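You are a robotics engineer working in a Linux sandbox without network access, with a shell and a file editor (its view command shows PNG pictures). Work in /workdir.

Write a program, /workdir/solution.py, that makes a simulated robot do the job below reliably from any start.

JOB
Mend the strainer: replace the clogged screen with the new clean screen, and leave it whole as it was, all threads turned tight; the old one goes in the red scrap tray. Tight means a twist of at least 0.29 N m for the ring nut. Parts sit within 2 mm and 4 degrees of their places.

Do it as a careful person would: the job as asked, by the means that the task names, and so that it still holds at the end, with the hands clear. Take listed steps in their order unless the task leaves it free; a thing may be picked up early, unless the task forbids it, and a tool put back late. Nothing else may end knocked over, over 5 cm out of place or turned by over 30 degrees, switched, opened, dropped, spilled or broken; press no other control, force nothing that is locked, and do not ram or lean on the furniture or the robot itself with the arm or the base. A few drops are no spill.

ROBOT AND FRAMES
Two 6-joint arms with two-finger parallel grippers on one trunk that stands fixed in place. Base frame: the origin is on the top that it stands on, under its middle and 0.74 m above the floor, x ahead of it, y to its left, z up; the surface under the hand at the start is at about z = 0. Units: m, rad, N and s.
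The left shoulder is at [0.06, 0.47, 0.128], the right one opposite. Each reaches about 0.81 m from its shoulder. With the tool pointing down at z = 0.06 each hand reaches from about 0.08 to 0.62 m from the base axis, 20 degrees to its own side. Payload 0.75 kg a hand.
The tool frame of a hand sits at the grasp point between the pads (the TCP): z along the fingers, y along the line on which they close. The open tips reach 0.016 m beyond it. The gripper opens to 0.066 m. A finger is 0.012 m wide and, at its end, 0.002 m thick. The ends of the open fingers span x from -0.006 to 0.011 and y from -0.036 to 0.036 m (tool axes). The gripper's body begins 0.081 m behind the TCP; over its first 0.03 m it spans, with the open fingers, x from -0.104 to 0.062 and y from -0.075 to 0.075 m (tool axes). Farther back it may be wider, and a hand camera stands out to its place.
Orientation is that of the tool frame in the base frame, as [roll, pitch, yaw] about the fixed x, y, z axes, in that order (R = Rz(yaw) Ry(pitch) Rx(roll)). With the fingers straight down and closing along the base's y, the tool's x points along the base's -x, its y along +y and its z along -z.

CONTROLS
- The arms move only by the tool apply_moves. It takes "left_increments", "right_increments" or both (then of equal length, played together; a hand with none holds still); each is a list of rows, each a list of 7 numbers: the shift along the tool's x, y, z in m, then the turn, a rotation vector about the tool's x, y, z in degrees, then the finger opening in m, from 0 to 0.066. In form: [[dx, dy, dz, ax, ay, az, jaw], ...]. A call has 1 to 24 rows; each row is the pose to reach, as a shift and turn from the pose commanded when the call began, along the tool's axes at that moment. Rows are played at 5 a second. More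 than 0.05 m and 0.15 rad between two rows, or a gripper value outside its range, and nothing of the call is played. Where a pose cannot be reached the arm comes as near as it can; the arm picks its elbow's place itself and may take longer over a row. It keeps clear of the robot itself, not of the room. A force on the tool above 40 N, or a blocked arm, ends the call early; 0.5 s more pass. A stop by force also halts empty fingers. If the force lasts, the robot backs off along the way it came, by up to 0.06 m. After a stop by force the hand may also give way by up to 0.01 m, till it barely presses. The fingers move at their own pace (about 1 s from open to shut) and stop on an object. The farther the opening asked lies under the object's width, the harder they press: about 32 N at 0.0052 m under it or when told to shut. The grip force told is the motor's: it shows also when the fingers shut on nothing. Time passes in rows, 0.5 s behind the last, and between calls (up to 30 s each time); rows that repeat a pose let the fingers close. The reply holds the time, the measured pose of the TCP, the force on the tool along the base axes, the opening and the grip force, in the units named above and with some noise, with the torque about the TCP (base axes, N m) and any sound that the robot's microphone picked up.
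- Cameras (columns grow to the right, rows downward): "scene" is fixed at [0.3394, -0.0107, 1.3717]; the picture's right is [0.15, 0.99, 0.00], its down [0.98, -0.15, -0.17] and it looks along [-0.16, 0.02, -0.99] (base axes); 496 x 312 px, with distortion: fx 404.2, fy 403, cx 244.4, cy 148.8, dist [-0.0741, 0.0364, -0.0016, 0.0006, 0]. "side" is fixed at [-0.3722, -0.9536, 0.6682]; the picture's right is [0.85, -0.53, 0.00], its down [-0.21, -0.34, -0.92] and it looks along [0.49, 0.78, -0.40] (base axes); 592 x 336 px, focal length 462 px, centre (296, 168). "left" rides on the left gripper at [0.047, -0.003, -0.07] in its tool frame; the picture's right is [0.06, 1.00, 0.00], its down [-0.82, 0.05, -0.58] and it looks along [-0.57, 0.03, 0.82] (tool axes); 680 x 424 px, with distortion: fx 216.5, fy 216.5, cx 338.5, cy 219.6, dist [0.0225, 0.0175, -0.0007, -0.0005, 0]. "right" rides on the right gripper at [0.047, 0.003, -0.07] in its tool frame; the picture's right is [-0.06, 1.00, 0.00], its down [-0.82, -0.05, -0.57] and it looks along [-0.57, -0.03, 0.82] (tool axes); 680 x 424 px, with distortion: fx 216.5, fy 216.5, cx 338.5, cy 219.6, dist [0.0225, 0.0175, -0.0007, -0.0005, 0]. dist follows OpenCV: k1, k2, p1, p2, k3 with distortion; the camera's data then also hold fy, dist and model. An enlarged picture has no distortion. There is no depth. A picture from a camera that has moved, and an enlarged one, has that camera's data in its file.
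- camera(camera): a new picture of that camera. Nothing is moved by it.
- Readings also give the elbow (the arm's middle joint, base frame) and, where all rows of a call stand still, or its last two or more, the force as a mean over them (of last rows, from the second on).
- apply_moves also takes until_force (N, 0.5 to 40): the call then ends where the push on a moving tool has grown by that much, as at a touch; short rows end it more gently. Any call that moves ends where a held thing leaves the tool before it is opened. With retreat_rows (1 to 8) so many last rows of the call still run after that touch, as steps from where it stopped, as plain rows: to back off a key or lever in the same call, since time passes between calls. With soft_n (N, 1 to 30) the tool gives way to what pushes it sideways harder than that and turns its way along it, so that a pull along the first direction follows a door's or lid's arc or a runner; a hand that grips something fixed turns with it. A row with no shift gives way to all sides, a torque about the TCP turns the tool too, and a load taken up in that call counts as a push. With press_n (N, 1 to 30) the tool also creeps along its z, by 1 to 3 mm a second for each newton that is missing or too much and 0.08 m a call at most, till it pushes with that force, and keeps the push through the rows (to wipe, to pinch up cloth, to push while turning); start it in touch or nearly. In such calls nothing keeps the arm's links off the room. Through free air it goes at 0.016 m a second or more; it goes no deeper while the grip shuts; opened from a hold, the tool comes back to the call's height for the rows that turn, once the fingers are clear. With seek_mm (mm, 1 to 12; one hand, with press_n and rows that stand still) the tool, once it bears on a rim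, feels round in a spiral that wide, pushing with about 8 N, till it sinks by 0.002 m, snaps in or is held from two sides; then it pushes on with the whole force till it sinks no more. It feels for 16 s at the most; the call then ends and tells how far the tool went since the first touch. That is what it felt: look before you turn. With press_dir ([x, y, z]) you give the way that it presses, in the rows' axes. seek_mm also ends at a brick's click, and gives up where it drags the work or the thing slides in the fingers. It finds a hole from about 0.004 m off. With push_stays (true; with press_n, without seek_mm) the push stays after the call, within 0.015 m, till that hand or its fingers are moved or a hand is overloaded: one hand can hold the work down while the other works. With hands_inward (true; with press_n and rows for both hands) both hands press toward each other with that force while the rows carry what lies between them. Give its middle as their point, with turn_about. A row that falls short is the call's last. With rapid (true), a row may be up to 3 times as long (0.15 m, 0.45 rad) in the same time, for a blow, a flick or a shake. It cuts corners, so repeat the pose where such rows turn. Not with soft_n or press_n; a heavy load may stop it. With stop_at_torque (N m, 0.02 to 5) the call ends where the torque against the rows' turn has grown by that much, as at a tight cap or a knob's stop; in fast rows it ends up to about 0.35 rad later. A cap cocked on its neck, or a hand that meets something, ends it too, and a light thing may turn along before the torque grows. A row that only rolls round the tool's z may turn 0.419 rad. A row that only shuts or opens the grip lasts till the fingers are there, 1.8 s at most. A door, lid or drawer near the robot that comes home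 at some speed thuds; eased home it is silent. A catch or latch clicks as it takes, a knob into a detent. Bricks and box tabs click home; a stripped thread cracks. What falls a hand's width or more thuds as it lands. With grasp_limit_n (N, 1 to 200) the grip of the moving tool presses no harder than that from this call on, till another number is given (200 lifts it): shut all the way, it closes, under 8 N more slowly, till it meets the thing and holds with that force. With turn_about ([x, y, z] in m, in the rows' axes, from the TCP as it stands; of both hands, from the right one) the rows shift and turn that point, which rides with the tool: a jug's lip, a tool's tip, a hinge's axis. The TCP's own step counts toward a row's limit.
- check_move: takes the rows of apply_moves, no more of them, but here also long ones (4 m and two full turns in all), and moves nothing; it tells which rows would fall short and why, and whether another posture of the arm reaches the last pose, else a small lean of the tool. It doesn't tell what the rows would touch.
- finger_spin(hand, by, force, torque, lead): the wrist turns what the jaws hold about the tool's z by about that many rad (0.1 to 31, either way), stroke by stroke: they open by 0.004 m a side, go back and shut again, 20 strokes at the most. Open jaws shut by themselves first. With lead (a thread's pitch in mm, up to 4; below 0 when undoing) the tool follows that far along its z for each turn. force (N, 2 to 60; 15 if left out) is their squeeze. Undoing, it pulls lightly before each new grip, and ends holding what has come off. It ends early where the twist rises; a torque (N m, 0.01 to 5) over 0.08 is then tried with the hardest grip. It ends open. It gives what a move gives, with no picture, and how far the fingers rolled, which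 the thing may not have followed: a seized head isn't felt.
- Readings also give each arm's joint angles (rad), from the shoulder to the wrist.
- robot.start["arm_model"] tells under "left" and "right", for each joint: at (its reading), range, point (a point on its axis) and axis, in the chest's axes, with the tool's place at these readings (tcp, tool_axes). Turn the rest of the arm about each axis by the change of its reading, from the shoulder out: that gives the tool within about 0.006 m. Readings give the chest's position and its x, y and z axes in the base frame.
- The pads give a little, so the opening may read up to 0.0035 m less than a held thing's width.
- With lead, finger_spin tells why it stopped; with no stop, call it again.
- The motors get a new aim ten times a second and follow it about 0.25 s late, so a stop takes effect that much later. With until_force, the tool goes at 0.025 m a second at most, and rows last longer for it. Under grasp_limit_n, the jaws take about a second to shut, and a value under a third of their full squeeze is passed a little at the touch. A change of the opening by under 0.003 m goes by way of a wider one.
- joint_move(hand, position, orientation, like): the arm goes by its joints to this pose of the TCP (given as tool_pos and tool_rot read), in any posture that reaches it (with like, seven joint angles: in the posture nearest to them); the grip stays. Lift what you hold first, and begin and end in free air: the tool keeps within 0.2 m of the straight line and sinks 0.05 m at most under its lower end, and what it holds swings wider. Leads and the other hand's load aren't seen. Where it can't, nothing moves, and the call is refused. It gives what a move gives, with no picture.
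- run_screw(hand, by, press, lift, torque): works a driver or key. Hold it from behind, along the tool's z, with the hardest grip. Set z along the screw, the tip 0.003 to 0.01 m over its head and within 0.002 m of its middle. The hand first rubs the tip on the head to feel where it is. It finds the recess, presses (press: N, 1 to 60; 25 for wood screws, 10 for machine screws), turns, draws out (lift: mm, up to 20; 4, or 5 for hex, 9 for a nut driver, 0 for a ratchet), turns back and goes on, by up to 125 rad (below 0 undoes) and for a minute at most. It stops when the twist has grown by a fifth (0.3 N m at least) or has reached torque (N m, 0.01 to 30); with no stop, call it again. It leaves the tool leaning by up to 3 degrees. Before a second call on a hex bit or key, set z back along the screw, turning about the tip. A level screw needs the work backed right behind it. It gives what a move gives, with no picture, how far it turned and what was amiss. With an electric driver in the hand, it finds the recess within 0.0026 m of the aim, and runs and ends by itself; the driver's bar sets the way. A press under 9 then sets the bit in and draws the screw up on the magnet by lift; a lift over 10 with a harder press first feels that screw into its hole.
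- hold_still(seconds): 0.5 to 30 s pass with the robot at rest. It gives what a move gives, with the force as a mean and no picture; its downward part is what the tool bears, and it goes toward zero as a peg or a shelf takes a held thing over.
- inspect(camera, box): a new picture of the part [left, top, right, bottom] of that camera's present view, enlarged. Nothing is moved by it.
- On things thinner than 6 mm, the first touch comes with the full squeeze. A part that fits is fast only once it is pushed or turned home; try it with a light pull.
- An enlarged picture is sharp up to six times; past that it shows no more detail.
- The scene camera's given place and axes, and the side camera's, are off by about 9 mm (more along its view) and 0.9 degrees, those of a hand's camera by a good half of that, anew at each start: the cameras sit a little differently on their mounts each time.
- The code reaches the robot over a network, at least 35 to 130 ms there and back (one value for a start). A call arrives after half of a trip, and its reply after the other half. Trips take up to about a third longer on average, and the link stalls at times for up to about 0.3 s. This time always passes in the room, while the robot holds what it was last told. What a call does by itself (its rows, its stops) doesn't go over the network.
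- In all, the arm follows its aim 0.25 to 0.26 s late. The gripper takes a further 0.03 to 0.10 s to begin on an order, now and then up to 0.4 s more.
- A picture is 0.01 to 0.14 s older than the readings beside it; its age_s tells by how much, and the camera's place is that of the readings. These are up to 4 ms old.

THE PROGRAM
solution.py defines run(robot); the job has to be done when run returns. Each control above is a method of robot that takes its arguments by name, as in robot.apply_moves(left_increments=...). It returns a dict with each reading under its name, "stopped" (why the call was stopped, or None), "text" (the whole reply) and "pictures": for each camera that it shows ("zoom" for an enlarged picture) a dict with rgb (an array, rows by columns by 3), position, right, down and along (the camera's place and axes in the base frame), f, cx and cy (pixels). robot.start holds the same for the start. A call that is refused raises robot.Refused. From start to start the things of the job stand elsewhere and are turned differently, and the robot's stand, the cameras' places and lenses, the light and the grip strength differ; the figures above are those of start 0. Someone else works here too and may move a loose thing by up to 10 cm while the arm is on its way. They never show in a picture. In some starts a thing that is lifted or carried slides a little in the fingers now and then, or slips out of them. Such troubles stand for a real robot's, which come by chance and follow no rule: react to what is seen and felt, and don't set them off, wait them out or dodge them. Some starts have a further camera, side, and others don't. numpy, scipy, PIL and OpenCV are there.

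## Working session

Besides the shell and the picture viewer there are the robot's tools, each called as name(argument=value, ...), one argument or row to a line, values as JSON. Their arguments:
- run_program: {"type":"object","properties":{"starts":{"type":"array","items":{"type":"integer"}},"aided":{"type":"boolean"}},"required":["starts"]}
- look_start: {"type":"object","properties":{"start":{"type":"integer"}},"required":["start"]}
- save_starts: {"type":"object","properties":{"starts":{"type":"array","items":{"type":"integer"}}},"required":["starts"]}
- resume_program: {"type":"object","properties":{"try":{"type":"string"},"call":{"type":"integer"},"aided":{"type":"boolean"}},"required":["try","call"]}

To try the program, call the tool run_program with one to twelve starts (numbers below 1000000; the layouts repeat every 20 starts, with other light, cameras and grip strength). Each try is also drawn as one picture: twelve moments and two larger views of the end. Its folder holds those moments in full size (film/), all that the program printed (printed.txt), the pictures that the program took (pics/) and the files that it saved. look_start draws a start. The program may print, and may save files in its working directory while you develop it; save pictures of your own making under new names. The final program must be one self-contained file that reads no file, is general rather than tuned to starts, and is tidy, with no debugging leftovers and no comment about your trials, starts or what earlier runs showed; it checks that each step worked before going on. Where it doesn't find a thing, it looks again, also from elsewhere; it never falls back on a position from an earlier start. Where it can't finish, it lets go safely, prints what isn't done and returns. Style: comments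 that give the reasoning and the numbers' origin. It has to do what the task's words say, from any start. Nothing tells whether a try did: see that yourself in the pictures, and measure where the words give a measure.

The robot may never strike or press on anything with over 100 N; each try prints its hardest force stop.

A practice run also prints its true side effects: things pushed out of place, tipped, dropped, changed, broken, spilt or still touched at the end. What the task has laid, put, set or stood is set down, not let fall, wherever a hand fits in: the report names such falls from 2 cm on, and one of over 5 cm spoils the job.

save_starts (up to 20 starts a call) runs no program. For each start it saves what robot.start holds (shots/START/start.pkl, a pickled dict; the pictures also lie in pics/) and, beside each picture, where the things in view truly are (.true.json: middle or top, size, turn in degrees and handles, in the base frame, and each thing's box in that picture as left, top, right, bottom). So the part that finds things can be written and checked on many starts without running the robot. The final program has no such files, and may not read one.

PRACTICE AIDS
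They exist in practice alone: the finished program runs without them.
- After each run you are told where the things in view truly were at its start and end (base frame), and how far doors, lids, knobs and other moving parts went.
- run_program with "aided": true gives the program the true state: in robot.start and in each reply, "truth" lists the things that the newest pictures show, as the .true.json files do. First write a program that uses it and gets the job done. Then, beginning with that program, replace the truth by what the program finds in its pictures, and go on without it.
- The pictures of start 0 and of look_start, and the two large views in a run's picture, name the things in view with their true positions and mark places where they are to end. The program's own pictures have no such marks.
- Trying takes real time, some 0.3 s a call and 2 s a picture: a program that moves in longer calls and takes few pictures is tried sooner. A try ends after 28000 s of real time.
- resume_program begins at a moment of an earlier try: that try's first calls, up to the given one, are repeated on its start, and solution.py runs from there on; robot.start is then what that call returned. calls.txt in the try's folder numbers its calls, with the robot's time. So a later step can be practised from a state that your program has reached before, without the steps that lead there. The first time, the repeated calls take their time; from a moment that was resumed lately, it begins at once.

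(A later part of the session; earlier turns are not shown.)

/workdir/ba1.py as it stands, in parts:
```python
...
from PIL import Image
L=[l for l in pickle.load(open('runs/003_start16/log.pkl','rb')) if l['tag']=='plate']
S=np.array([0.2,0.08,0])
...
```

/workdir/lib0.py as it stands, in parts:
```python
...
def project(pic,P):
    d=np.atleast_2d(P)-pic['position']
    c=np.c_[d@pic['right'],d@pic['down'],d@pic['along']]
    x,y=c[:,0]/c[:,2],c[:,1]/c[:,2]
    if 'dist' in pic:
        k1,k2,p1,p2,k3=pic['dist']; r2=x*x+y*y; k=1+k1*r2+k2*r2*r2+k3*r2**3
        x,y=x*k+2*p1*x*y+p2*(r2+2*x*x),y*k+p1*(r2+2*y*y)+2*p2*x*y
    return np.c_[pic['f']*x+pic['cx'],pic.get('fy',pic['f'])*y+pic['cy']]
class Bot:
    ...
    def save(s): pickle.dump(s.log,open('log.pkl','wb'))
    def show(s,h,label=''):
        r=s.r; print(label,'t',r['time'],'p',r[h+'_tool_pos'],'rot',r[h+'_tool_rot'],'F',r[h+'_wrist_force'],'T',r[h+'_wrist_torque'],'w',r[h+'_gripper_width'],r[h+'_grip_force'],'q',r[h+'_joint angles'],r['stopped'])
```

```bash
cd /workdir; cat > vis0.py <<'E'
from lib0 import *
from scipy.optimize import least_squares
from scipy import ndimage as ndi
SCREWS=np.array([[sx*a,sy*b,z] for a,b,z in((0.032,0.060,0.008),(0.016,0.042,0.0312)) for sx in(-1,1) for sy in(-1,1)])
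def cross(res,arm=0.0021,w=0.00035,R=0.0028):
    n=int(R/res); g=np.arange(-n*4-1.5,n*4+2)*res/4; X,Y=np.meshgrid(g,g)
    m=(((abs(X)<arm)&(abs(Y)<w))|((abs(Y)<arm)&(abs(X)<w))).astype(np.float32)
    m=m.reshape(2*n+1,4,2*n+1,4).mean((1,3)); return hp(np.pad(-cv2.GaussianBlur(m,(0,0),0.00025/res),30),res)[30:-30,30:-30]
def rect(pic,C,half,res):
    n=int(half/res); g=np.arange(-n,n+1)*res; Y,X=np.meshgrid(g,g)
    uv=project(pic,np.c_[X.ravel(),Y.ravel(),np.zeros(X.size)]+C).astype(np.float32).reshape(len(g),len(g),2)
    return cv2.remap(cv2.cvtColor(pic['rgb'],cv2.COLOR_RGB2GRAY).astype(np.float32),uv[...,0],uv[...,1],cv2.INTER_CUBIC,borderMode=cv2.BORDER_REPLICATE),n
def moved(pic,x):
    p=dict(pic); R=Rot.from_rotvec(x[3:]).as_matrix()
    p['position']=pic['position']+x[:3]
    for k in('right','down','along'): p[k]=R@pic[k]
    return p
def hp(im,res): return im-cv2.GaussianBlur(im,(0,0),0.0012/res)
def plate(pic,S):
    res=0.0003; C=S+[0,0,0.008]
    im,n=rect(pic,C,0.12,res); T=cross(res); k=T.shape[0]//2
    sc=np.pad(cv2.matchTemplate(hp(im,res),T,cv2.TM_CCOEFF_NORMED),k)
    pk=np.argwhere((sc==ndi.maximum_filter(sc,9))&(sc>0.45)); pk=pk[np.argsort(-sc[tuple(pk.T)])][:16]
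    P=(pk-n)*res
    M=SCREWS+S; c=pic['position']; Q=(c+(M-c)*((0.008-c[2])/(M[:,2]-c[2]))[:,None]-S)[:,:2]
    zq=Q@[1,1j]; zp=P@[1,1j]; best=(0,)
    for i in range(8):
      for j in range(i):
        for a in range(len(zp)):
          for b in range(len(zp)):
            if a==b: continue
            s=(zp[a]-zp[b])/(zq[i]-zq[j])
            if abs(s-1)>0.17: continue
            z=zp[a]+s*(zq-zq[i])
            if abs(z.mean()-zq.mean())>0.045: continue
            d=abs(z[:,None]-zp[None]); v=np.maximum(0,1-(d.min(1)/0.005)**2).sum()
            if v>best[0]: best=(v,d.min(1)<0.005,d.argmin(1))
    if best[0]==0: return None
    ok=best[1]; uv=project(pic,np.c_[P[best[2]],np.zeros(8)]+C)
    x=least_squares(lambda x:np.r_[(project(moved(pic,x),M[ok])-uv[ok]).ravel(),x[:3]/0.02,x[3:]/0.1],np.zeros(6),loss='soft_l1').x
    for it in range(2):
        p2=moved(pic,x); res=0.00015;T=cross(res); k=T.shape[0]//2; obs=[]
        for j,m in enumerate(M):
            im,n=rect(p2,m,0.0055,res)
            sc=cv2.matchTemplate(hp(im,res),T,cv2.TM_CCOEFF_NORMED)
            a,b=np.unravel_index(sc.argmax(),sc.shape)
            if sc.max()<0.55 or min(a,b)==0 or max(a,b)==len(sc)-1: continue
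            da=0.5*(sc[a-1,b]-sc[a+1,b])/(sc[a-1,b]-2*sc[a,b]+sc[a+1,b]);db=0.5*(sc[a,b-1]-sc[a,b+1])/(sc[a,b-1]-2*sc[a,b]+sc[a,b+1])
            obs.append((j,project(p2,m+np.r_[a+da+k-n,b+db+k-n,0]*res)[0],sc.max()))
        if len(obs)<4: return None
        J=[o[0] for o in obs]; uv=np.array([o[1] for o in obs])
        r=least_squares(lambda x:np.r_[(project(moved(pic,x),M[J])-uv).ravel(),x[:3]/0.2,x[3:]/1],x,loss='cauchy',f_scale=0.4); x=r.x
    return x,J,uv,np.abs(r.fun[:-6]).max(),min(o[2] for o in obs)
E
cat > an2.py <<'E'
from vis0 import *
import glob
out={}
for d in sorted(glob.glob('runs/004_*')):
    L=pickle.load(open(d+'/log.pkl','rb')); S=np.array(L[0]['truth']['ring nut']['centre'])*[1,1,0]
    print(d); out[d]=[]
    for l in L:
        if l['tag']!='plate': continue
        r=plate(l['pic'],S)
        if r is None: print('none'); continue
        x=r[0]; pic=l['pic']; p=np.array(l['r']['left_tool_pos']); R=Rot.from_rotvec(x[3:]).as_matrix()
        pt=pic['position']+x[:3]+R@(p-pic['position'])
        if d[-2:] in('t2','17') or r[3]>0.4: print(len(r[1]),'%.2f %.2f'%r[3:],'tcp',np.round((pt-p)*1000,1),'rot',np.round(np.degrees(x[3:]),2))
        out[d].append(dict(x=x,J=r[1],uv=r[2],pic={k:v for k,v in pic.items() if k!='rgb'},r=l['r'],S=S,arm=L[-1]['arm']))
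pickle.dump(out,open('an2.pkl','wb'))
E
python3 an2.py; python3 -c "
import pickle,numpy as np,glob
from PIL import Image
rows=[]
for d in sorted(glob.glob('runs/004_*'))[:5]:
    L=[l for l in pickle.load(open(d+'/log.pkl','rb')) if l['tag']=='tips']
    rows.append(np.hstack([np.array(Image.fromarray(L[i]['pic']['rgb']).resize((400,250))) for i in (0,2,3,4)]))
Image.fromarray(np.vstack(rows)).save('v/m.png')"
```

```text
runs/004_start10
runs/004_start12
8 7.82 0.56 tcp [-8.7 -3.   0.1] rot [-3.38 -1.31  0.84]
runs/004_start17
8 0.23 0.63 tcp [-0.5  5.  -2.1] rot [ 0.68 -0.06  3.38]
7 0.12 0.64 tcp [-2.8  3.6 -2. ] rot [0.45 0.31 3.34]
7 0.14 0.63 tcp [-3.4  1.1 -1.9] rot [0.16 0.35 3.38]
8 0.25 0.59 tcp [ 1.8  4.4 -2. ] rot [ 0.58 -0.43  3.4 ]
7 0.17 0.63 tcp [ 3.4  2.8 -1.9] rot [ 0.14 -0.53  3.39]
8 0.19 0.64 tcp [-0.2  5.1 -2. ] rot [ 0.72 -0.05  3.39]
8 0.20 0.67 tcp [-0.4  5.2 -2. ] rot [0.66 0.01 3.34]
6 0.17 0.59 tcp [-0.3  5.5 -2.1] rot [0.6  0.06 3.33]
7 0.14 0.61 tcp [-0.5  5.2 -2. ] rot [ 0.66 -0.03  3.35]
7 0.18 0.59 tcp [-0.6  5.2 -2.1] rot [ 0.64 -0.06  3.34]
6 0.30 0.57 tcp [ 0.3  4.9 -1.9] rot [2.07 0.12 2.8 ]
runs/004_start18
runs/004_start19
runs/004_start2
8 0.15 0.72 tcp [-13.1  -1.5   7.8] rot [-0.26  1.25  1.17]
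8 0.06 0.64 tcp [-9.1 -8.1  7.7] rot [-0.27  1.45  1.12]
8 0.16 0.58 tcp [ -1.5 -10.6   7.5] rot [-0.34  1.59  1.14]
8 0.19 0.67 tcp [-10.8   6.3   7.6] rot [-0.39  1.17  1.19]
8 0.11 0.65 tcp [-3.6 10.3  7.4] rot [-0.65  1.2   1.15]
8 0.24 0.71 tcp [-12.6  -1.4   7.7] rot [-0.28  1.29  1.16]
8 0.14 0.72 tcp [-12.2  -0.8   7.6] rot [-0.27  1.23  1.57]
6 0.13 0.71 tcp [-12.5  -1.1   8.3] rot [-0.49  1.2   1.58]
6 0.11 0.72 tcp [-11.9  -0.8   7.1] rot [-0.09  1.23  1.26]
6 0.11 0.68 tcp [-11.5  -5.7   4.9] rot [-0.11  1.05  0.91]
8 0.13 0.64 tcp [-4.1 -2.1 13.2] rot [-0.48  1.25  1.41]
runs/004_start4
8 0.40 0.57 tcp [-11.6  -5.3  -3.7] rot [-1.48  1.96  2.63]
6 0.45 0.60 tcp [-11.6   1.5  -3.9] rot [-1.74  1.96  2.68]
runs/004_start6
```

View /workdir/v/m.png

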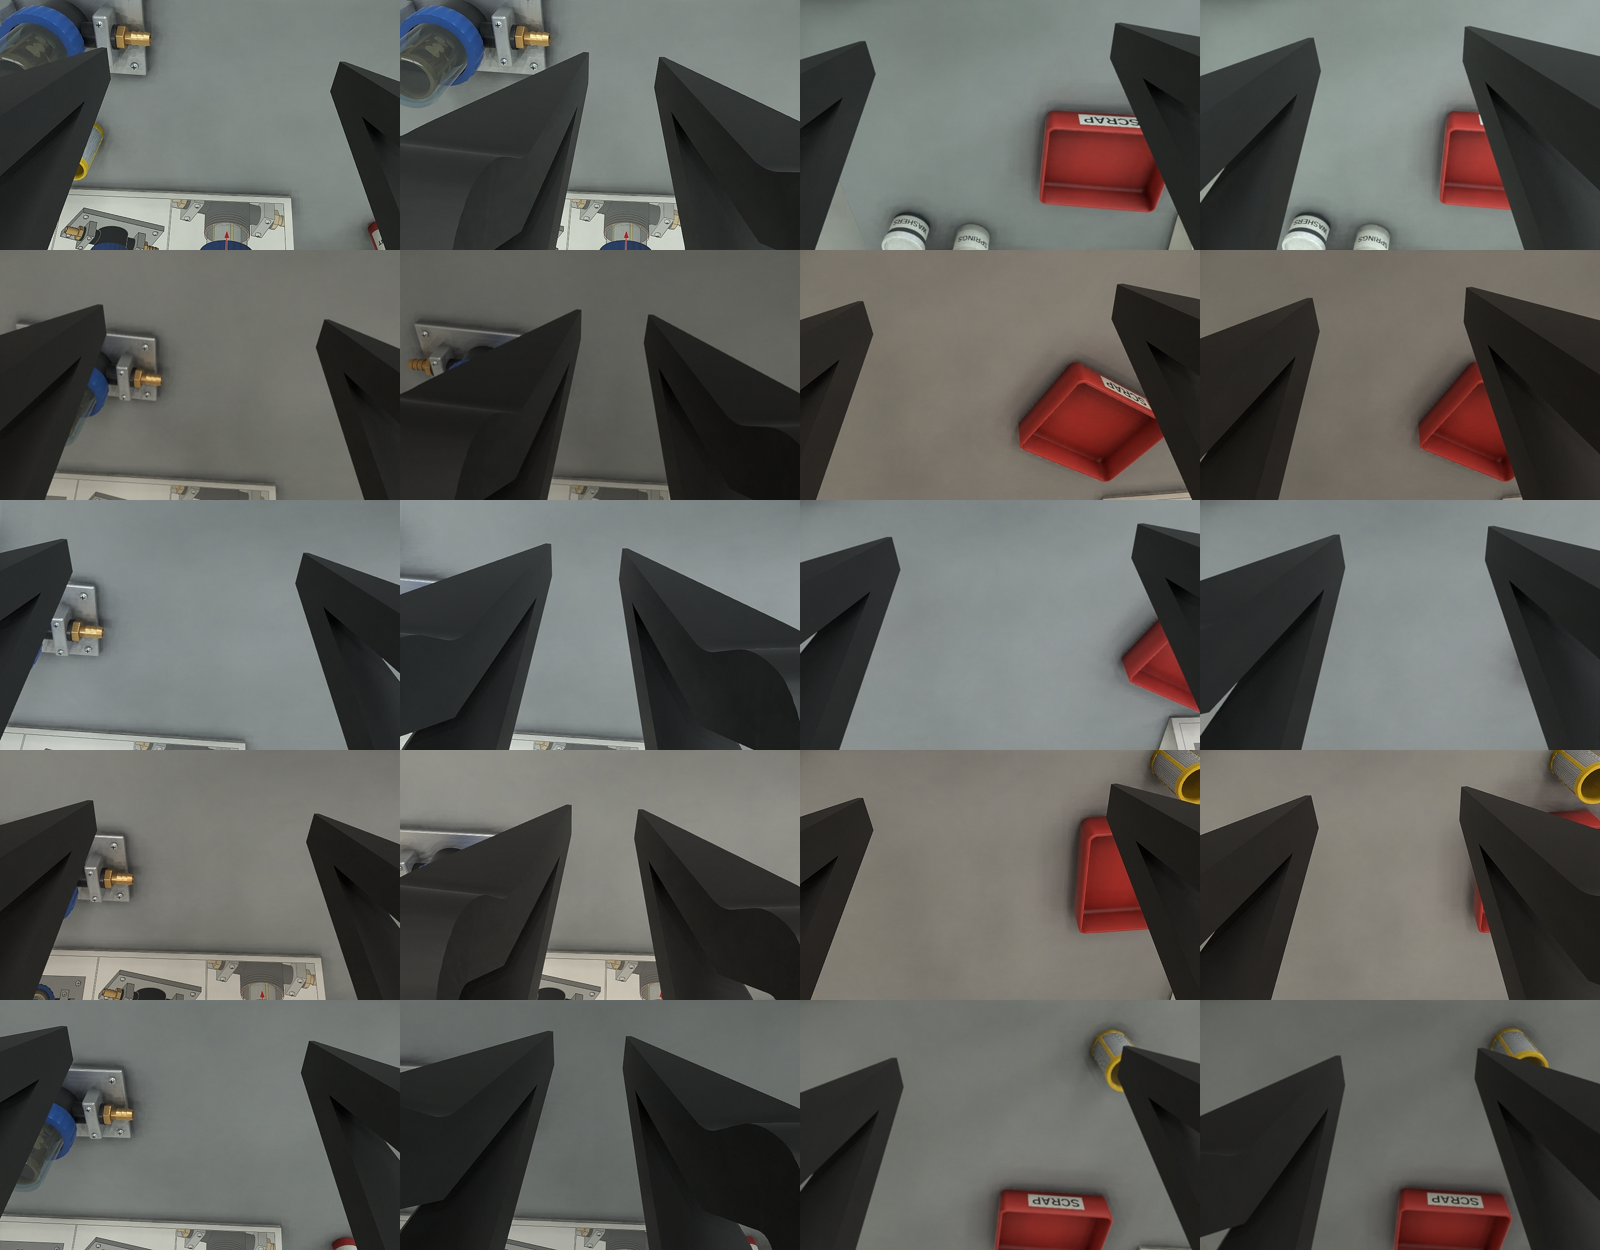

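```bash
cd /workdir; cat > an3.py <<'E'
from vis0 import *
D=pickle.load(open('an2.pkl','rb'))
IDX=[0,1,3,4,5,6]
def chain(m,q):
    R=np.eye(3);t=np.array([0,0,0.128]);A=[];P=[]
    for i in IDX:
        a=np.array(m['axis'][i]);a/=np.linalg.norm(a);p=np.array(m['point'][i])
        A.append(R@a);P.append(R@p+t)
        Ri=Rot.from_rotvec(a*(q[i]-m['at'][i])).as_matrix()
        t=R@(p-Ri@p)+t;R=R@Ri
    return np.array(A),np.array(P),R@np.array(m['tcp'])+t,R@np.array(m['tool_axes']).T
def predict(v,o):
    m=o['arm']['left'];q=np.array(o['r']['left_joint angles']);A,P,p0,R0=chain(m,q)
    p=np.array(o['r']['left_tool_pos']);R=Rot.from_euler('xyz',o['r']['left_tool_rot']).as_matrix()
    pic=o['pic'];tm=R.T@(pic['position']-p)+v[6:9];Rm=Rot.from_rotvec(v[9:12]).as_matrix()@R.T@np.c_[pic['right'],pic['down'],pic['along']]
    # gravity levers
    lev=np.array([np.cross(A[i],p-P[i])[2] for i in range(6)])
    dq=v[:6].copy(); dq[[1,2,4]]-=v[15:18]*lev[[1,2,4]]
    pt,Rt=p,R
    for i in range(5,-1,-1):
        Ri=Rot.from_rotvec(A[i]*dq[i]).as_matrix();pt=P[i]+Ri@(pt-P[i]);Rt=Ri@Rt
    return pt+v[12:15]+Rt@tm,Rt@Rm,p0-p
def resid(v,O):
    out=[]
    for o in O:
        c,C,_=predict(v,o);t=moved(o['pic'],o['x']);Ct=np.c_[t['right'],t['down'],t['along']]
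        E=C@Ct.T; S=o['S']+[0,0,0.02]
        out.append(np.r_[(c+E@(S-t['position'])-S)*1000,np.degrees(Rot.from_matrix(E).as_rotvec())*3])
    return np.array(out)
if __name__=='__main__':
  for name,sig in(('offs',[.05]*6+[.01]*3+[.02]*3+[1e-5]*3+[1e-5]*3),('offs+base',[.05]*6+[.01]*3+[.02]*3+[1e-2]*3+[1e-5]*3),('offs+flex',[.05]*6+[.01]*3+[.02]*3+[1e-5]*3+[.2]*3)):
    print(name);res={}
    for d,O in D.items():
        r=least_squares(lambda v:np.r_[resid(v,O).ravel()/0.3,v/sig],np.zeros(18),x_scale=sig,loss='soft_l1')
        v=r.x;res[d]=v;e=resid(v,O)
        print(d[-2:],'dq',np.round(np.degrees(v[:6]),1),'mt',np.round(v[6:9]*1000,1),np.round(np.degrees(v[9:12]),2),'b',np.round(v[12:15]*1000,1),np.round(v[15:],3),'rms mm %.2f deg %.2f'%(np.sqrt(np.mean(e[:,:3]**2)),np.sqrt(np.mean(e[:,3:]**2))/3))
    pickle.dump(res,open('an3_%s.pkl'%name,'wb'))
  print(np.round([predict(v,o)[2]*1000 for o in O[:4]],1))
E
python3 an3.py
```

```text
offs
10 dq [ 1.1 -0.3  0.4  0.1 -1.7  0.7] mt [ 3.  -4.   2.1] [ 0.8  -0.34  0.23] b [-0.  0. -0.] [ 0. -0. -0.] rms mm 0.57 deg 0.10
12 dq [ 1.2 -1.1  0.9  0.2 -3.   1.7] mt [ 7.5 -1.7  3.7] [ 0.32 -0.43 -0.27] b [-0.  0. -0.] [ 0. -0. -0.] rms mm 1.14 deg 0.17
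17 dq [-0.  -0.1  0.5 -0.2 -0.2  2.8] mt [0.3 2.6 0.5] [-0.43  0.02 -0.49] b [-0.  0. -0.] [ 0. -0. -0.] rms mm 0.21 deg 0.05
18 dq [-0.   0.   0.6  0.  -0.4 -0.2] mt [ 5.1 -1.4 -3.8] [-0.07  0.01  0.08] b [-0.  0. -0.] [0. 0. 0.] rms mm 0.27 deg 0.08
19 dq [ 1.   0.4  0.4 -2.1 -1.2 -0.4] mt [-2.9  4.  -0.4] [-0.16  0.04 -0.04] b [ 0. -0. -0.] [-0.  0.  0.] rms mm 0.33 deg 0.07
t2 dq [-0.4 -0.   0.6  1.6 -0.6  0.6] mt [ 10.7  -1.2 -10.5] [-0.18 -0.18 -0.12] b [-0.  0. -0.] [0. 0. 0.] rms mm 0.44 deg 0.07
t4 dq [-0.7 -0.4  0.9  2.7 -1.3  1.7] mt [ 7.9 -3.5  2.3] [-0.19 -0.26 -0.12] b [-0.  0. -0.] [0. 0. 0.] rms mm 0.32 deg 0.11
t6 dq [ 1.8 -0.6  1.  -2.2 -3.1 -1.1] mt [-1.6  3.9  4.2] [-0.04 -0.42  0.06] b [-0.  0. -0.] [ 0. -0. -0.] rms mm 0.48 deg 0.12
offs+base
10 dq [ 0.3  0.3 -0.6  0.1 -1.3 -0.2] mt [ 2.7 -4.2 -1. ] [ 0.76 -0.29  0.15] b [-7.3  1.1 -4.2] [-0. -0. -0.] rms mm 0.14 deg 0.03
12 dq [-0.4  0.3 -0.6  0.3 -3.   0.4] mt [ 7.2 -2.3 -4.4] [ 0.2  -0.38 -0.1 ] b [-14.1  -0.8  -5.4] [ 0.  0. -0.] rms mm 0.21 deg 0.05
17 dq [ 0.  -0.   0.1 -0.2  0.   3. ] mt [ 0.4  2.4 -1.2] [-0.46  0.01 -0.44] b [ 0.2  1.2 -2.5] [ 0.  0. -0.] rms mm 0.10 deg 0.04
18 dq [-0.2  0.   0.2  0.  -0.1 -0.3] mt [ 5.1 -1.4 -5.8] [-0.09  0.02  0.12] b [-1.2 -0.3 -3.5] [0. 0. 0.] rms mm 0.20 deg 0.08
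19 dq [ 0.6  0.2  0.5 -2.1 -1.  -0.7] mt [-2.9  4.3 -0.3] [-0.13  0.03  0.04] b [-1.8 -2.6 -1.6] [0. 0. 0.] rms mm 0.26 deg 0.06
t2 dq [-0.6  0.3 -0.   1.5 -0.3  0.4] mt [ 10.6  -1.1 -12.8] [-0.2  -0.17 -0.05] b [-2.3  1.4 -3.3] [0. 0. 0.] rms mm 0.32 deg 0.06
t4 dq [-0.9 -0.3  0.3  2.7 -0.9  1.6] mt [ 8.  -3.5  0.5] [-0.2  -0.26 -0.09] b [-1.4  0.6 -4.1] [ 0.  0. -0.] rms mm 0.21 deg 0.10
t6 dq [ 0.8 -0.4  0.3 -2.3 -2.7 -1.9] mt [-1.8  4.1  2.1] [-0.05 -0.36  0.28] b [-8.1 -1.2 -3.9] [-0. -0. -0.] rms mm 0.24 deg 0.05
offs+flex
10 dq [ 1.1 -0.9  1.4  0.1 -1.8  0.7] mt [ 2.9 -4.2  1.8] [ 0.78 -0.33  0.17] b [-0.  0. -0.] [ 0.022 -0.052  0.036] rms mm 0.46 deg 0.11
12 dq [ 1.2 -2.7  3.2  0.2 -3.2  1.7] mt [ 7.4 -2.2  3.9] [ 0.25 -0.41 -0.33] b [-0.  0. -0.] [ 0.058 -0.117  0.089] rms mm 0.95 deg 0.17
17 dq [-0.1 -0.4  0.7 -0.2 -0.1  2.8] mt [0.3 2.5 0.8] [-0.44  0.01 -0.49] b [-0.  0. -0.] [ 0.008 -0.015  0.011] rms mm 0.21 deg 0.05
18 dq [-0.  -0.3  0.5 -0.  -0.3 -0.2] mt [ 5.  -1.4 -3.5] [-0.08  0.03  0.09] b [-0.  0. -0.] [0.01  0.003 0.012] rms mm 0.27 deg 0.08
19 dq [ 0.9  0.4 -0.3 -2.1 -1.2 -0.4] mt [-2.9  4.  -0.4] [-0.17  0.03 -0.02] b [-0. -0. -0.] [-0.     0.04  -0.024] rms mm 0.27 deg 0.08
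t2 dq [-0.4 -0.7  0.5  1.6 -0.4  0.6] mt [10.6 -1.2 -9.6] [-0.21 -0.16 -0.05] b [-0.  0. -0.] [0.028 0.002 0.025] rms mm 0.40 deg 0.06
t4 dq [-0.7 -0.9  0.8  2.6 -1.3  1.7] mt [ 7.9 -3.6  2.7] [-0.21 -0.24 -0.1 ] b [-0.  0. -0.] [0.02  0.007 0.005] rms mm 0.31 deg 0.10
t6 dq [ 1.8 -0.8  1.3 -2.2 -3.1 -1.1] mt [-1.7  3.8  4.1] [-0.05 -0.41  0.05] b [-0.  0. -0.] [ 0.008 -0.013  0.005] rms mm 0.46 deg 0.12
[[-0.2 -0.6  0.1]
 [-0.1  0.   0.2]
 [-0.2  0.1  0.1]
 [-0.2  0.1 -0.3]]
```

```bash
cd /workdir; cat > an4.py <<'E'
from vis0 import *
import glob
from PIL import Image
def local(l):
    h=l['cam'];p=np.array(l['r'][h+'_tool_pos']);R=Rot.from_euler('xyz',l['r'][h+'_tool_rot']).as_matrix();pic=dict(l['pic'])
    pic['position']=R.T@(pic['position']-p)
    for k in('right','down','along'): pic[k]=R.T@pic[k]
    return pic,l['r'][h+'_gripper_width']
def segs(g,w):
    xN,xF,y0,th,fx,fy,ox,oy,zF=g; out=[]
    for s in(-1,1):
        N=np.array([xN,y0,0.016]);F=np.array([xF,y0,zF]);O=N+[0,th,0]
        for a,b in((N+(F-N)*0.15,N+(F-N)*0.85),(F+np.array([fx,fy,-1])*0.002,F+np.array([fx,fy,-1])*0.035),(O+np.array([ox,oy,-1])*0.02,O+np.array([ox,oy,-1])*0.002)):
            out.append(((a+[0,w/2,0])*[1,s,1],(b+[0,w/2,0])*[1,s,1],s))
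    return out
def cr(a,b): return a[...,0]*b[...,1]-a[...,1]*b[...,0]
L=[l for l in pickle.load(open('runs/003_start16/log.pkl','rb')) if l['tag']=='tips']
pts={0:[[(174,205),(181,265)],[(181,265),(131,422)],[(165,204),(0,265)],[(623,228),(606,284)],[(606,284),(654,422)],[(633,227),(680,247)]],
2:[[(299,210),(299,270)],[(299,270),(268,423)],[(290,210),(0,356)],[(502,222),(491,277)],[(491,277),(524,423)],[(510,221),(680,301)]]}
def lineres(pic,sg,uv):
    a,b=project(pic,np.array(sg[:2]));d=(b-a)/np.linalg.norm(b-a);return cr(d,np.array(uv)-a)
def f(v):
    g=np.r_[v[0],-v[0],v[1:7],0.016];o=[]
    for i,P in pts.items():
        pic,w=local(L[i]);pic=moved(pic,v[7:])
        for sg,uv in zip(segs(g,w),P): o+=list(lineres(pic,sg,uv))
        for s,k in((-1,0),(1,3)): o+=list(project(pic,[g[0],s*(w/2+g[2]),0.016])[0]-P[k][0])
    return np.r_[o,v[10:]/0.005]
r=least_squares(f,[0.005,0,0.0015,0,0,0.3,0.4,0,0,0,0,0,0]);print(r.x,np.abs(r.fun).max());v=r.x
G=np.r_[v[0],-v[0],v[1:7],0.016]
def samples(pic,g,w,n=12):
    U=[];Nn=[];K=[]
    for k,(a,b,s) in enumerate(segs(g,w)):
        uv=project(pic,a+(b-a)*np.linspace(0,1,n)[:,None]);d=uv[-1]-uv[0];d/=np.linalg.norm(d)
        U.append(uv);Nn.append(np.tile(np.array([d[1],-d[0]])*-s,(n,1)));K+=[k]*n
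    return np.vstack(U),np.vstack(Nn),np.array(K)
def at(im,uv): return ndi.map_coordinates(im,[uv[...,1],uv[...,0]],order=1,mode='nearest')
def edges(im,U,N,reach):
    t=np.arange(-reach,reach+.01,0.25);pr=at(im,U[:,None]+t[None,:,None]*N[:,None])
    g=ndi.gaussian_filter1d(pr,4,axis=1,order=1);i=g.argmax(1);ok=(i>0)&(i<len(t)-1)&(g.max(1)>0.5)
    E=U+t[i][:,None]*N;ok&=(E[:,0]>3)&(E[:,0]<im.shape[1]-4)&(E[:,1]>3)&(E[:,1]<im.shape[0]-4)
    return E,ok
def coarse(pic,w,g):
    im=cv2.GaussianBlur(np.log(pic['rgb'].max(2).astype(np.float32)+8),(0,0),2)
    U,N,K=samples(pic,g,w,6);P=np.vstack([a+(b-a)*np.linspace(0,1,6)[:,None] for a,b,s in segs(g,w)])
    T=np.stack(np.meshgrid(*[np.arange(-0.02,0.0201,0.001)]*2,np.arange(-0.02,0.0201,0.002)),-1).reshape(-1,3)
    uv=project(pic,(P[None]-T[:,None]).reshape(-1,3)).reshape(len(T),-1,2)
    sc=np.clip(at(im,uv+5*N)-at(im,uv-5*N),-0.5,0.5).mean(1);return np.r_[T[sc.argmax()],0,0,0],sc.max()
H=[];prior=pickle.load(open('an3_offs+base.pkl','rb'))
for d in sorted(glob.glob('runs/004_*')):
    L=[l for l in pickle.load(open(d+'/log.pkl','rb')) if l['tag']=='tips']
    for h in('left','right'):
        V=[local(l) for l in L if l['cam']==h];x,sc=coarse(*V[1],G)
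        H.append(dict(V=V,x=x,prior=prior[d][6:12] if h=='left' else None,name=d[-2:]+h[0],sc=sc))
for reach in(12,6,3,3):
    for h in H:
        h['obs']=[]
        for pic,w in h['V']:
            U,N,K=samples(moved(pic,h['x']),G,w);E,ok=edges(cv2.cvtColor(pic['rgb'],cv2.COLOR_RGB2GRAY).astype(np.float32),U,N,reach);h['obs'].append((E[ok],K[ok]))
    def hres(h,g,x):
        o=[]
        for (pic,w),(E,K) in zip(h['V'],h['obs']):
            p=moved(pic,x);sg=segs(g,w);uv=project(p,np.array([s[:2] for s in sg]).reshape(-1,3)).reshape(-1,2,2);d=uv[:,1]-uv[:,0];d/=np.linalg.norm(d,axis=1)[:,None]
            o.append(cr(d[K],E-uv[K,0]))
        return np.concatenate(o)
    def f(v):
        g=v[:9];o=[[(g[8]-0.016)/0.0001,(g[0]-g[1]-0.0102)/0.001,(g[3]-0.0015)/0.0005]]
        for i,h in enumerate(H):
            x=v[9+6*i:15+6*i];o.append(hres(h,g,x))
            o.append((x-h['prior'])/[.0001,.0001,.005,.0005,.0005,.01] if h['prior'] is not None else x/[.01,.01,.01,.005,.005,.005])
        return np.concatenate(o)
    r=least_squares(f,np.r_[G,np.ravel([h['x'] for h in H])],loss='cauchy',f_scale=0.7,x_scale=np.r_[[.001]*4,[.03]*4,.001,[.001,.001,.001,.005,.005,.005]*16],max_nfev=12)
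    G=r.x[:9]
    for i,h in enumerate(H): h['x']=r.x[9+6*i:15+6*i]
    print(np.round(G,5),np.median(np.abs(r.fun)))
for h in H:
    e=hres(h,G,h['x']);print(h['name'],'%.2f'%h['sc'],np.round(h['x'][:3]*1000,1),np.round(np.degrees(h['x'][3:]),2),'' if h['prior'] is None else (np.round(h['prior'][:3]*1000,1),np.round(np.degrees(h['prior'][3:]),2)),len(e),'%.2f %.2f'%(np.median(abs(e)),np.percentile(abs(e),90)))
ims=[]
for h in H[:4]:
    for (pic,w),(E,K) in list(zip(h['V'],h['obs']))[::2]:
        im=(255*(pic['rgb']/255.)**0.6).astype('uint8')
        for u in samples(moved(pic,h['x']),G,w)[0]: cv2.circle(im,tuple(np.round(u).astype(int)),1,(255,0,0),-1)
        ims.append(cv2.resize(im,(680,420)))
Image.fromarray(np.vstack([np.hstack(ims[i:i+2]) for i in(0,2)])).save('v/m.png')
E
time python3 an4.py
```

```text
[ 0.0051  0.0001  0.0016 -0.3652  0.0977  0.1892  0.4736  0.0066 -0.0071 -0.007   0.0036  0.0001  0.0093] 2.664864348330923
[ 0.0051 -0.0048 -0.      0.0018 -0.3644  0.1008  0.1864  0.4715  0.0159] 0.5637262197656404
[ 0.0061 -0.0039 -0.0001  0.002  -0.359   0.1009  0.1991  0.4448  0.0161] 0.3631202094167323
[ 0.0083 -0.0016 -0.0001  0.002  -0.3549  0.0999  0.2022  0.4408  0.0161] 0.34754923066964766
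[ 0.0082 -0.0017 -0.0001  0.0021 -0.3566  0.1002  0.2022  0.4398  0.0161] 0.29715831998800835
10l 0.50 [ 2.8 -5.  -1.2] [ 0.75 -0.29  0.16] (array([ 2.7, -4.2, -1. ]), array([ 0.76, -0.29,  0.15])) 210 0.24 0.51
10r 0.50 [-5.3  2.6  2.6] [-0.26 -0.59  0.66]  209 0.30 1.76
12l 0.50 [ 6.7 -2.3 -3.6] [ 0.63 -0.38  0.11] (array([ 7.2, -2.3, -4.4]), array([ 0.2 , -0.38, -0.1 ])) 203 0.34 1.67
12r 0.50 [-4.2  2.2  5.5] [-0.31 -0.02  0.35]  209 0.26 1.75
17l 0.50 [ 0.3  3.5 -2.1] [-0.47  0.01 -0.2 ] (array([ 0.4,  2.4, -1.2]), array([-0.46,  0.01, -0.44])) 212 0.37 1.39
17r 0.50 [-5.4 -4.9  1.5] [-0.2  -0.07 -0.41]  209 0.46 1.73
18l 0.50 [ 5.3 -1.4 -5.5] [-0.09  0.02 -0.13] (array([ 5.1, -1.4, -5.8]), array([-0.09,  0.02,  0.12])) 215 0.30 1.23
18r 0.50 [-3.2  3.4  4.2] [ 0.12 -0.81  0.06]  212 0.24 0.77
19l 0.50 [-2.9  2.4 -1.5] [-0.59  0.03 -0.45] (array([-2.9,  4.3, -0.3]), array([-0.13,  0.03,  0.04])) 211 0.34 1.50
19r 0.49 [ 2.6 -3.4 -3.4] [ 0.03 -0.08 -0.24]  212 0.49 1.02
t2l 0.50 [  9.7  -1.2 -13.1] [-0.19 -0.17  0.24] (array([ 10.6,  -1.1, -12.8]), array([-0.2 , -0.17, -0.05])) 215 0.27 1.79
t2r 0.50 [ 1.6 -6.4 -1.5] [-0.14 -0.24  0.19]  212 0.28 0.78
t4l 0.50 [ 6.3 -3.5  0.4] [0.09 0.25 0.41] (array([ 8. , -3.5,  0.5]), array([-0.2 , -0.26, -0.09])) 210 0.28 1.63
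t4r 0.50 [ 9.8  8.3 -8.5] [0.76 0.04 1.33]  212 0.46 1.74
t6l 0.48 [-1.7  4.4  1.9] [-0.05 -0.36 -0.07] (array([-1.8,  4.1,  2.1]), array([-0.05, -0.36,  0.28])) 207 0.47 1.54
t6r 0.50 [  3.8  -0.3 -13. ] [-0.04  0.11  0.02]  213 0.27 1.49
real	1m2.335s
user	1m7.322s
sys	0m1.133s
```

View /workdir/v/m.png

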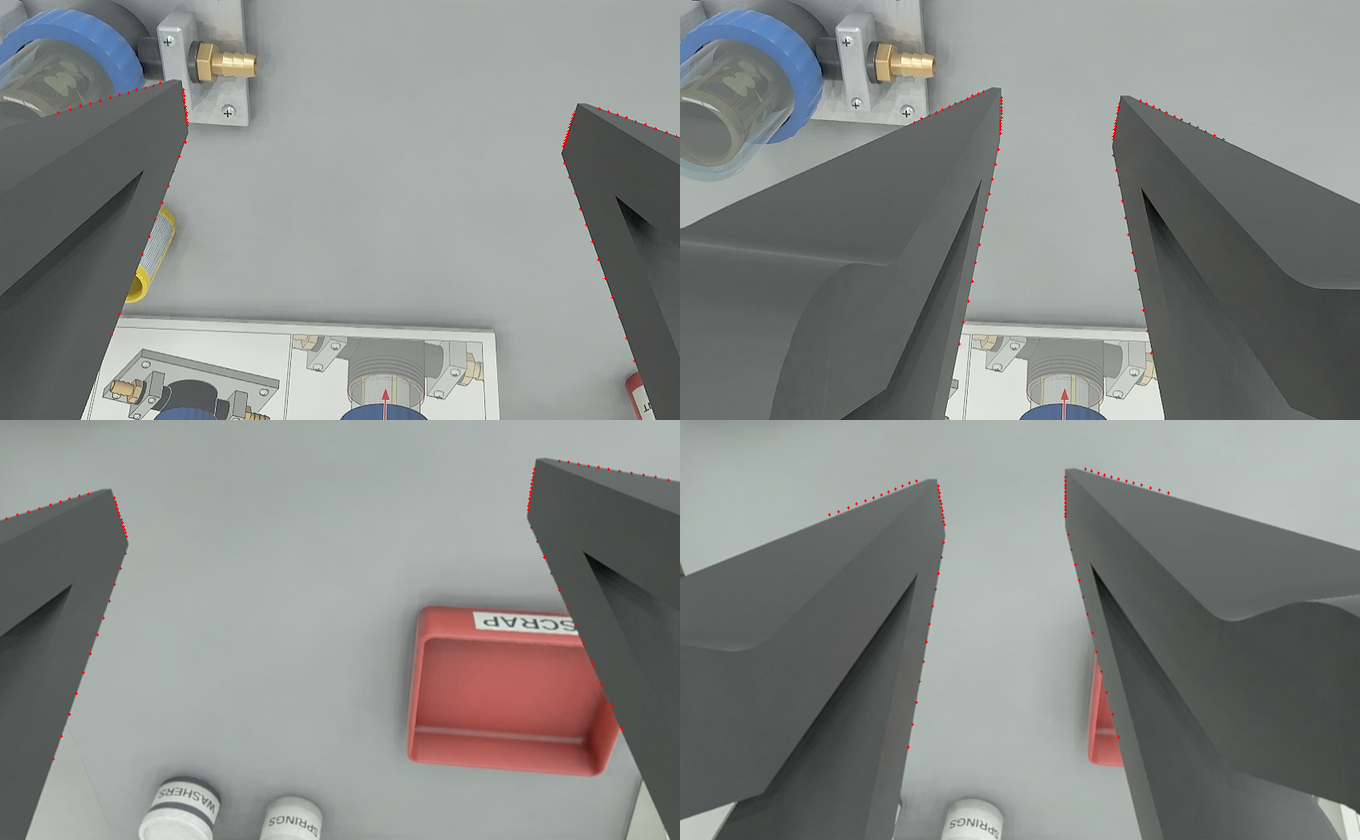

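```bash
cd /workdir; python3 - <<'E'
s=open('an4.py').read()
s=s.replace("h['obs'].append((E[ok],K[ok]))","ok&=~((K%3==2)&(w<0.06));h['obs'].append((E[ok],K[ok]))")
s=s.replace("H=[];prior","G=np.array([0.0082,-0.0017,-0.0001,0.0021,-0.3566,0.1002,0.2022,0.4398,0.016])\nH=[];prior")
s=s.replace("(x-h['prior'])/[.0001,.0001,.005,.0005,.0005,.01]","(x-h['prior'])/[.002,.002,.005,.001,.001,.01]")
s=s.replace("[0.0082,-0.0017","[0.0082,-0.0017").replace("max_nfev=12","max_nfev=25").replace("for reach in(12,6,3,3)","for reach in(12,4,3)")
s=s.replace("ims=[]","""for h in H:
    if h['prior'] is not None:
        pic=h['V'][0][0];T=np.array([0.003,0,0.016]);o=[]
        for x in(h['x'],h['prior']): o.append(Rot.from_rotvec(x[3:]).as_matrix().T@(T-pic['position']-x[:3]))
        print(h['name'],np.round((o[0]-o[1])*1000,2))
print(list(G))
ims=[]""")
open('an4.py','w').write(s)
E
time python3 an4.py
```

```text
[ 0.0051  0.0001  0.0016 -0.3652  0.0977  0.1892  0.4736  0.0066 -0.0071 -0.007   0.0036  0.0001  0.0093] 2.664864348330923
[ 0.0087 -0.0014 -0.0001  0.0016 -0.36    0.1009  0.1958  0.4587  0.016 ] 0.3038465300117681
[ 0.0087 -0.0013 -0.0001  0.0016 -0.3613  0.1013  0.1978  0.4503  0.0161] 0.2790151340519156
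[ 0.0087 -0.0014 -0.0001  0.0016 -0.3595  0.1008  0.1986  0.4489  0.0161] 0.2659626367662383
10l 0.50 [ 3.2 -5.1 -1.2] [ 0.66 -0.29  0.13] (array([ 2.7, -4.2, -1. ]), array([ 0.76, -0.29,  0.15])) 164 0.24 0.48
10r 0.50 [-5.   2.6  2.5] [-0.26 -0.51  0.63]  161 0.26 0.99
12l 0.50 [ 6.6 -3.6 -3.7] [ 0.23 -0.38 -0.62] (array([ 7.2, -2.3, -4.4]), array([ 0.2 , -0.38, -0.1 ])) 166 0.29 1.39
12r 0.50 [-4.   2.1  5.5] [-0.31  0.05  0.33]  162 0.25 1.73
17l 0.50 [ 0.7  3.5 -2. ] [-0.49  0.02 -0.19] (array([ 0.4,  2.4, -1.2]), array([-0.46,  0.01, -0.44])) 164 0.27 1.25
17r 0.50 [-5.  -5.1  1.7] [-0.29 -0.09 -0.51]  161 0.37 1.80
18l 0.50 [ 5.7 -1.6 -5.2] [-0.08  0.02 -0.21] (array([ 5.1, -1.4, -5.8]), array([-0.09,  0.02,  0.12])) 166 0.26 0.98
18r 0.50 [-2.9  3.3  4.1] [ 0.1  -0.82 -0.01]  164 0.24 0.78
19l 0.50 [-2.7  2.  -1.6] [-0.73  0.02 -0.6 ] (array([-2.9,  4.3, -0.3]), array([-0.13,  0.03,  0.04])) 163 0.46 1.44
19r 0.49 [ 2.9 -3.2 -3.3] [ 0.11 -0.03 -0.15]  167 0.27 1.00
t2l 0.50 [ 10.   -1.1 -13.2] [-0.2  -0.18  0.28] (array([ 10.6,  -1.1, -12.8]), array([-0.2 , -0.17, -0.05])) 167 0.29 1.81
t2r 0.50 [ 2.  -6.4 -1.4] [-0.15 -0.23  0.11]  164 0.26 0.74
t4l 0.50 [ 6.6 -2.9  0.3] [0.25 0.36 0.75] (array([ 8. , -3.5,  0.5]), array([-0.2 , -0.26, -0.09])) 166 0.28 1.80
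t4r 0.50 [10.2  8.2 -8.5] [0.71 0.05 1.32]  165 0.49 1.74
t6l 0.48 [-1.5  3.9  1.9] [-0.2  -0.36 -0.33] (array([-1.8,  4.1,  2.1]), array([-0.05, -0.36,  0.28])) 160 0.26 1.50
t6r 0.50 [  4.1  -0.3 -13. ] [-0.03  0.14  0.04]  165 0.28 1.50
10l [-0.44  0.76  0.13]
12l [ 0.52  0.95 -0.63]
17l [-0.31 -0.91  0.81]
18l [-0.63 -0.12 -0.63]
19l [-0.19  0.88  1.27]
t2l [0.64 0.3  0.39]
t4l [ 0.49  0.87 -0.42]
t6l [-0.38 -0.53  0.26]
[np.float64(0.008703797378326834), np.float64(-0.0013475926178740116), np.float64(-5.7581342801966565e-05), np.float64(0.0016173195608322473), np.float64(-0.35948340496460196), np.float64(0.10084561739074004), np.float64(0.1985818204297855), np.float64(0.4489219027500949), np.float64(0.016064320882515314)]
real	1m4.872s
user	1m9.408s
sys	0m1.571s
```

```bash
cd /workdir; python3 - <<'E'
s=open('an4.py').read()
s=s[:s.index("for reach in(12,4,3)")]
s=s.replace("G=np.array([0.0082,-0.0017,-0.0001,0.0021,-0.3566,0.1002,0.2022,0.4398,0.016])","G=np.array([0.0087,-0.00135,-0.00006,0.0016,-0.3595,0.1008,0.1986,0.449,0.016])")
s+='''
for h in H:
    x=np.r_[h['x'],np.zeros(3)]
    for reach in (12,4,3):
        h['obs']=[]
        for j,(pic,w) in enumerate(h['V']):
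            U,N,K=samples(moved(pic,x[:6]),G,w+x[6+j]);E,ok=edges(cv2.cvtColor(pic['rgb'],cv2.COLOR_RGB2GRAY).astype(np.float32),U,N,reach);ok&=~((K%3==2)&(w<0.06));h['obs'].append((E[ok],K[ok]))
        def hres(x):
            o=[]
            for j,((pic,w),(E,K)) in enumerate(zip(h['V'],h['obs'])):
                p=moved(pic,x[:6]);sg=segs(G,w+x[6+j]);uv=project(p,np.array([s[:2] for s in sg]).reshape(-1,3)).reshape(-1,2,2);d=uv[:,1]-uv[:,0];d/=np.linalg.norm(d,axis=1)[:,None]
                o.append(cr(d[K],E-uv[K,0]))
            return o
        sig=np.array([.01,.01,.01,.005,.005,.005,.0002,.002,.002])
        x=least_squares(lambda x:np.r_[np.concatenate(hres(x)),x/sig],x,x_scale=sig,loss='cauchy',f_scale=0.7).x
    print(h['name'],np.round(x[:3]*1000,1),np.round(np.degrees(x[3:6]),2),np.round(x[6:]*1000,2),[w for p,w in h['V']])
    print('     ',[np.round([np.median(e[K==k]) for k in set(K)],1).tolist() for e,(E,K) in zip(hres(x),h['obs'])])
'''
open('an5.py','w').write(s)
E
python3 an5.py | head -21
```

```text
[ 0.0051  0.0001  0.0016 -0.3652  0.0977  0.1892  0.4736  0.0066 -0.0071 -0.007   0.0036  0.0001  0.0093] 2.664864348330923
10l [ 3.1 -5.2 -1.2] [ 0.61 -0.23  0.08] [-0.04 -0.    0.03] [0.0661, 0.04, 0.0199]
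      [[0.1, -0.1, -0.2, 0.0, 0.0, -0.0], [-0.2, -0.2, -0.2, -0.2], [0.3, 0.3, 0.3, 0.3]]
10r [-5.   2.7  2.6] [-0.2  -0.51  0.66] [-0.02 -0.   -0.09] [0.066, 0.04, 0.02]
      [[-0.0, 0.3, 0.2, 0.0, 0.3, 0.2], [-1.3, -0.5, -0.5, -0.5], [0.5, 0.0, 0.1, 0.7]]
12l [ 6.8 -3.2 -4. ] [ 0.46 -0.45 -0.52] [-0.08  0.    0.13] [0.0659, 0.0397, 0.0197]
      [[-0.4, -1.1, -0.3, -0.1, -0.8, -0.0], [1.4, 0.1, 0.0, 0.8], [0.5, -0.2, -0.0, 0.5]]
12r [-4.   2.4  5.5] [-0.22  0.06  0.41] [ 0.03 -0.04 -0.47] [0.066, 0.04, 0.0204]
      [[0.0, -0.1, -0.0, -0.0, 0.0, -0.0], [-0.0, -0.0, -0.1, -0.2], [0.0, 0.3, 0.2, 0.3]]
17l [ 0.8  3.2 -2.2] [-0.6  -0.   -0.23] [0.01 0.42 0.12] [0.0662, 0.0398, 0.02]
      [[0.2, -0.5, -0.2, -0.0, -0.0, -0.2], [-0.5, -0.3, -0.2, -0.7], [0.3, 0.2, 0.4, 0.3]]
17r [-4.9 -4.5  0.9] [ 0.08 -0.04 -0.34] [-0.62  0.09  0.19] [0.0659, 0.0399, 0.0198]
      [[-0.1, -0.0, 0.0, -0.0], [-0.2, -0.4, -0.3, -0.2], [0.3, 0.2, 0.2, 0.3]]
18l [ 6.3 -1.4 -6.8] [-0.    0.09 -0.14] [1.11 0.41 0.17] [0.0657, 0.0401, 0.02]
      [[-0.3, -1.2, -0.1, -0.5, -0.3, -0.3], [0.4, 0.5, 1.0, 0.4], [-0.0, -0.1, 0.2, -0.4]]
18r [-2.9  3.3  4.1] [ 0.11 -0.79 -0.01] [-0.04  0.08 -0.03] [0.0662, 0.0399, 0.02]
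      [[-0.0, -0.0, -0.0, -0.0, 0.2, 0.0], [-0.4, -0.7, -0.8, -0.5], [0.2, 0.2, 0.2, 0.5]]
19l [-3.2  2.3 -0.1] [-0.61 -0.07 -0.52] [-1.28 -0.59 -0.29] [0.0661, 0.0401, 0.02]
      [[2.0, 2.1, -0.0, 0.4, 0.1, -0.0], [-0.0, -0.4, -0.2, -0.1], [-0.0, 0.0, -0.1, 0.0]]
19r [ 3.  -3.3 -3.4] [ 0.05 -0.05 -0.18] [ 0.05 -0.16  0.09] [0.0659, 0.04, 0.0199]
      [[-0.2, 0.2, 0.3, 0.1, -0.0, 0.2], [0.6, 1.5, 0.6, 0.3], [-1.0, -0.4, -0.5, -0.5]]
```

```bash
cd /workdir; python3 - <<'E'
s=open('an4.py').read()
s=s.replace("    L=[l for l in pickle.load(open(d+'/log.pkl','rb')) if l['tag']=='tips']\n    for h","    L=pickle.load(open(d+'/log.pkl','rb'));MO=L[-1]['mount'];L=[l for l in L if l['tag']=='tips']\n    for h")
s=s.replace("V=[local(l) for l in L if l['cam']==h];","V=[(dict(l['pic'],position=MO[h][0],right=MO[h][1][:,0],down=MO[h][1][:,1],along=MO[h][1][:,2]),round(l['r'][h+'_gripper_width'],3)) for l in L if l['cam']==h];")
s=s.replace("G=np.array([0.0082,-0.0017,-0.0001,0.0021,-0.3566,0.1002,0.2022,0.4398,0.016])","G=np.array([0.0087,-0.00135,-0.00006,0.0016,-0.3595,0.1008,0.1986,0.449,0.016])")
s=s.replace("print(list(G))","print(np.round(G,5).tolist())")
open('an4.py','w').write(s)
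E
python3 an4.py
```

```text
[ 0.0051  0.0001  0.0016 -0.3652  0.0977  0.1892  0.4736  0.0066 -0.0071 -0.007   0.0036  0.0001  0.0093] 2.664864348330923
[ 0.0086 -0.0014 -0.0001  0.0018 -0.361   0.1016  0.193   0.4646  0.0161] 0.11915644682644733
[ 0.0086 -0.0014 -0.0001  0.0018 -0.3608  0.1017  0.1941  0.4647  0.0161] 0.04473485572726332
[ 0.0086 -0.0014 -0.0001  0.0018 -0.3608  0.1016  0.1935  0.4657  0.0161] 0.022262036288640985
10l 0.50 [ 3.  -5.2 -0.9] [ 0.58 -0.29  0.17] (array([ 2.7, -4.2, -1. ]), array([ 0.76, -0.29,  0.15])) 162 0.03 0.26
10r 0.50 [-5.   2.9  2.9] [-0.1  -0.51  0.76]  163 0.03 0.26
12l 0.50 [ 7.1 -4.1 -4.2] [ 0.18 -0.38 -0.64] (array([ 7.2, -2.3, -4.4]), array([ 0.2 , -0.38, -0.1 ])) 166 0.03 0.28
12r 0.50 [-4.   1.8  5.5] [-0.46  0.01  0.22]  161 0.01 0.25
17l 0.50 [ 0.6  3.1 -1.3] [-0.68 -0.   -0.26] (array([ 0.4,  2.4, -1.2]), array([-0.46,  0.01, -0.44])) 164 0.01 0.25
17r 0.50 [-4.9 -4.1  1. ] [ 0.13 -0.14 -0.25]  163 0.02 0.24
18l 0.50 [ 5.5 -1.6 -5.1] [-0.27  0.02 -0.27] (array([ 5.1, -1.4, -5.8]), array([-0.09,  0.02,  0.12])) 166 0.03 0.26
18r 0.50 [-2.9  3.1  4.5] [ 0.07 -0.83 -0.11]  164 0.05 0.26
19l 0.50 [-3.1  3.3 -1.2] [-0.28  0.03 -0.14] (array([-2.9,  4.3, -0.3]), array([-0.13,  0.03,  0.04])) 163 0.01 0.26
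19r 0.49 [ 3.  -2.6 -3.3] [ 0.21 -0.02 -0.14]  167 0.02 0.26
t2l 0.50 [  9.9  -1.9 -12.8] [-0.28 -0.17  0.06] (array([ 10.6,  -1.1, -12.8]), array([-0.2 , -0.17, -0.05])) 168 0.02 0.26
t2r 0.50 [ 2.3 -6.3 -1.4] [-0.19 -0.3   0.11]  164 0.01 0.26
t4l 0.50 [ 7.4 -4.1  0.6] [-0.22 -0.24  0.22] (array([ 8. , -3.5,  0.5]), array([-0.2 , -0.26, -0.09])) 167 0.03 0.30
t4r 0.50 [ 9.7  6.9 -8.1] [0.12 0.1  0.88]  165 0.01 0.25
t6l 0.48 [-1.3  4.   2.2] [-0.11 -0.36 -0.29] (array([-1.8,  4.1,  2.1]), array([-0.05, -0.36,  0.28])) 160 0.03 0.27
t6r 0.50 [  4.    0.1 -13.2] [0.03 0.12 0.09]  165 0.01 0.26
10l [-0.31  0.78 -0.14]
12l [ 0.02  1.32 -0.13]
17l [-0.17 -0.85  0.17]
18l [-0.5  -0.41 -0.68]
19l [0.21 0.65 0.87]
t2l [0.7  0.75 0.02]
t4l [ 0.56  0.86 -0.16]
t6l [-0.51 -0.42 -0.06]
[0.00861, -0.00139, -0.0001, 0.00175, -0.36082, 0.10164, 0.19346, 0.46569, 0.01609]
```

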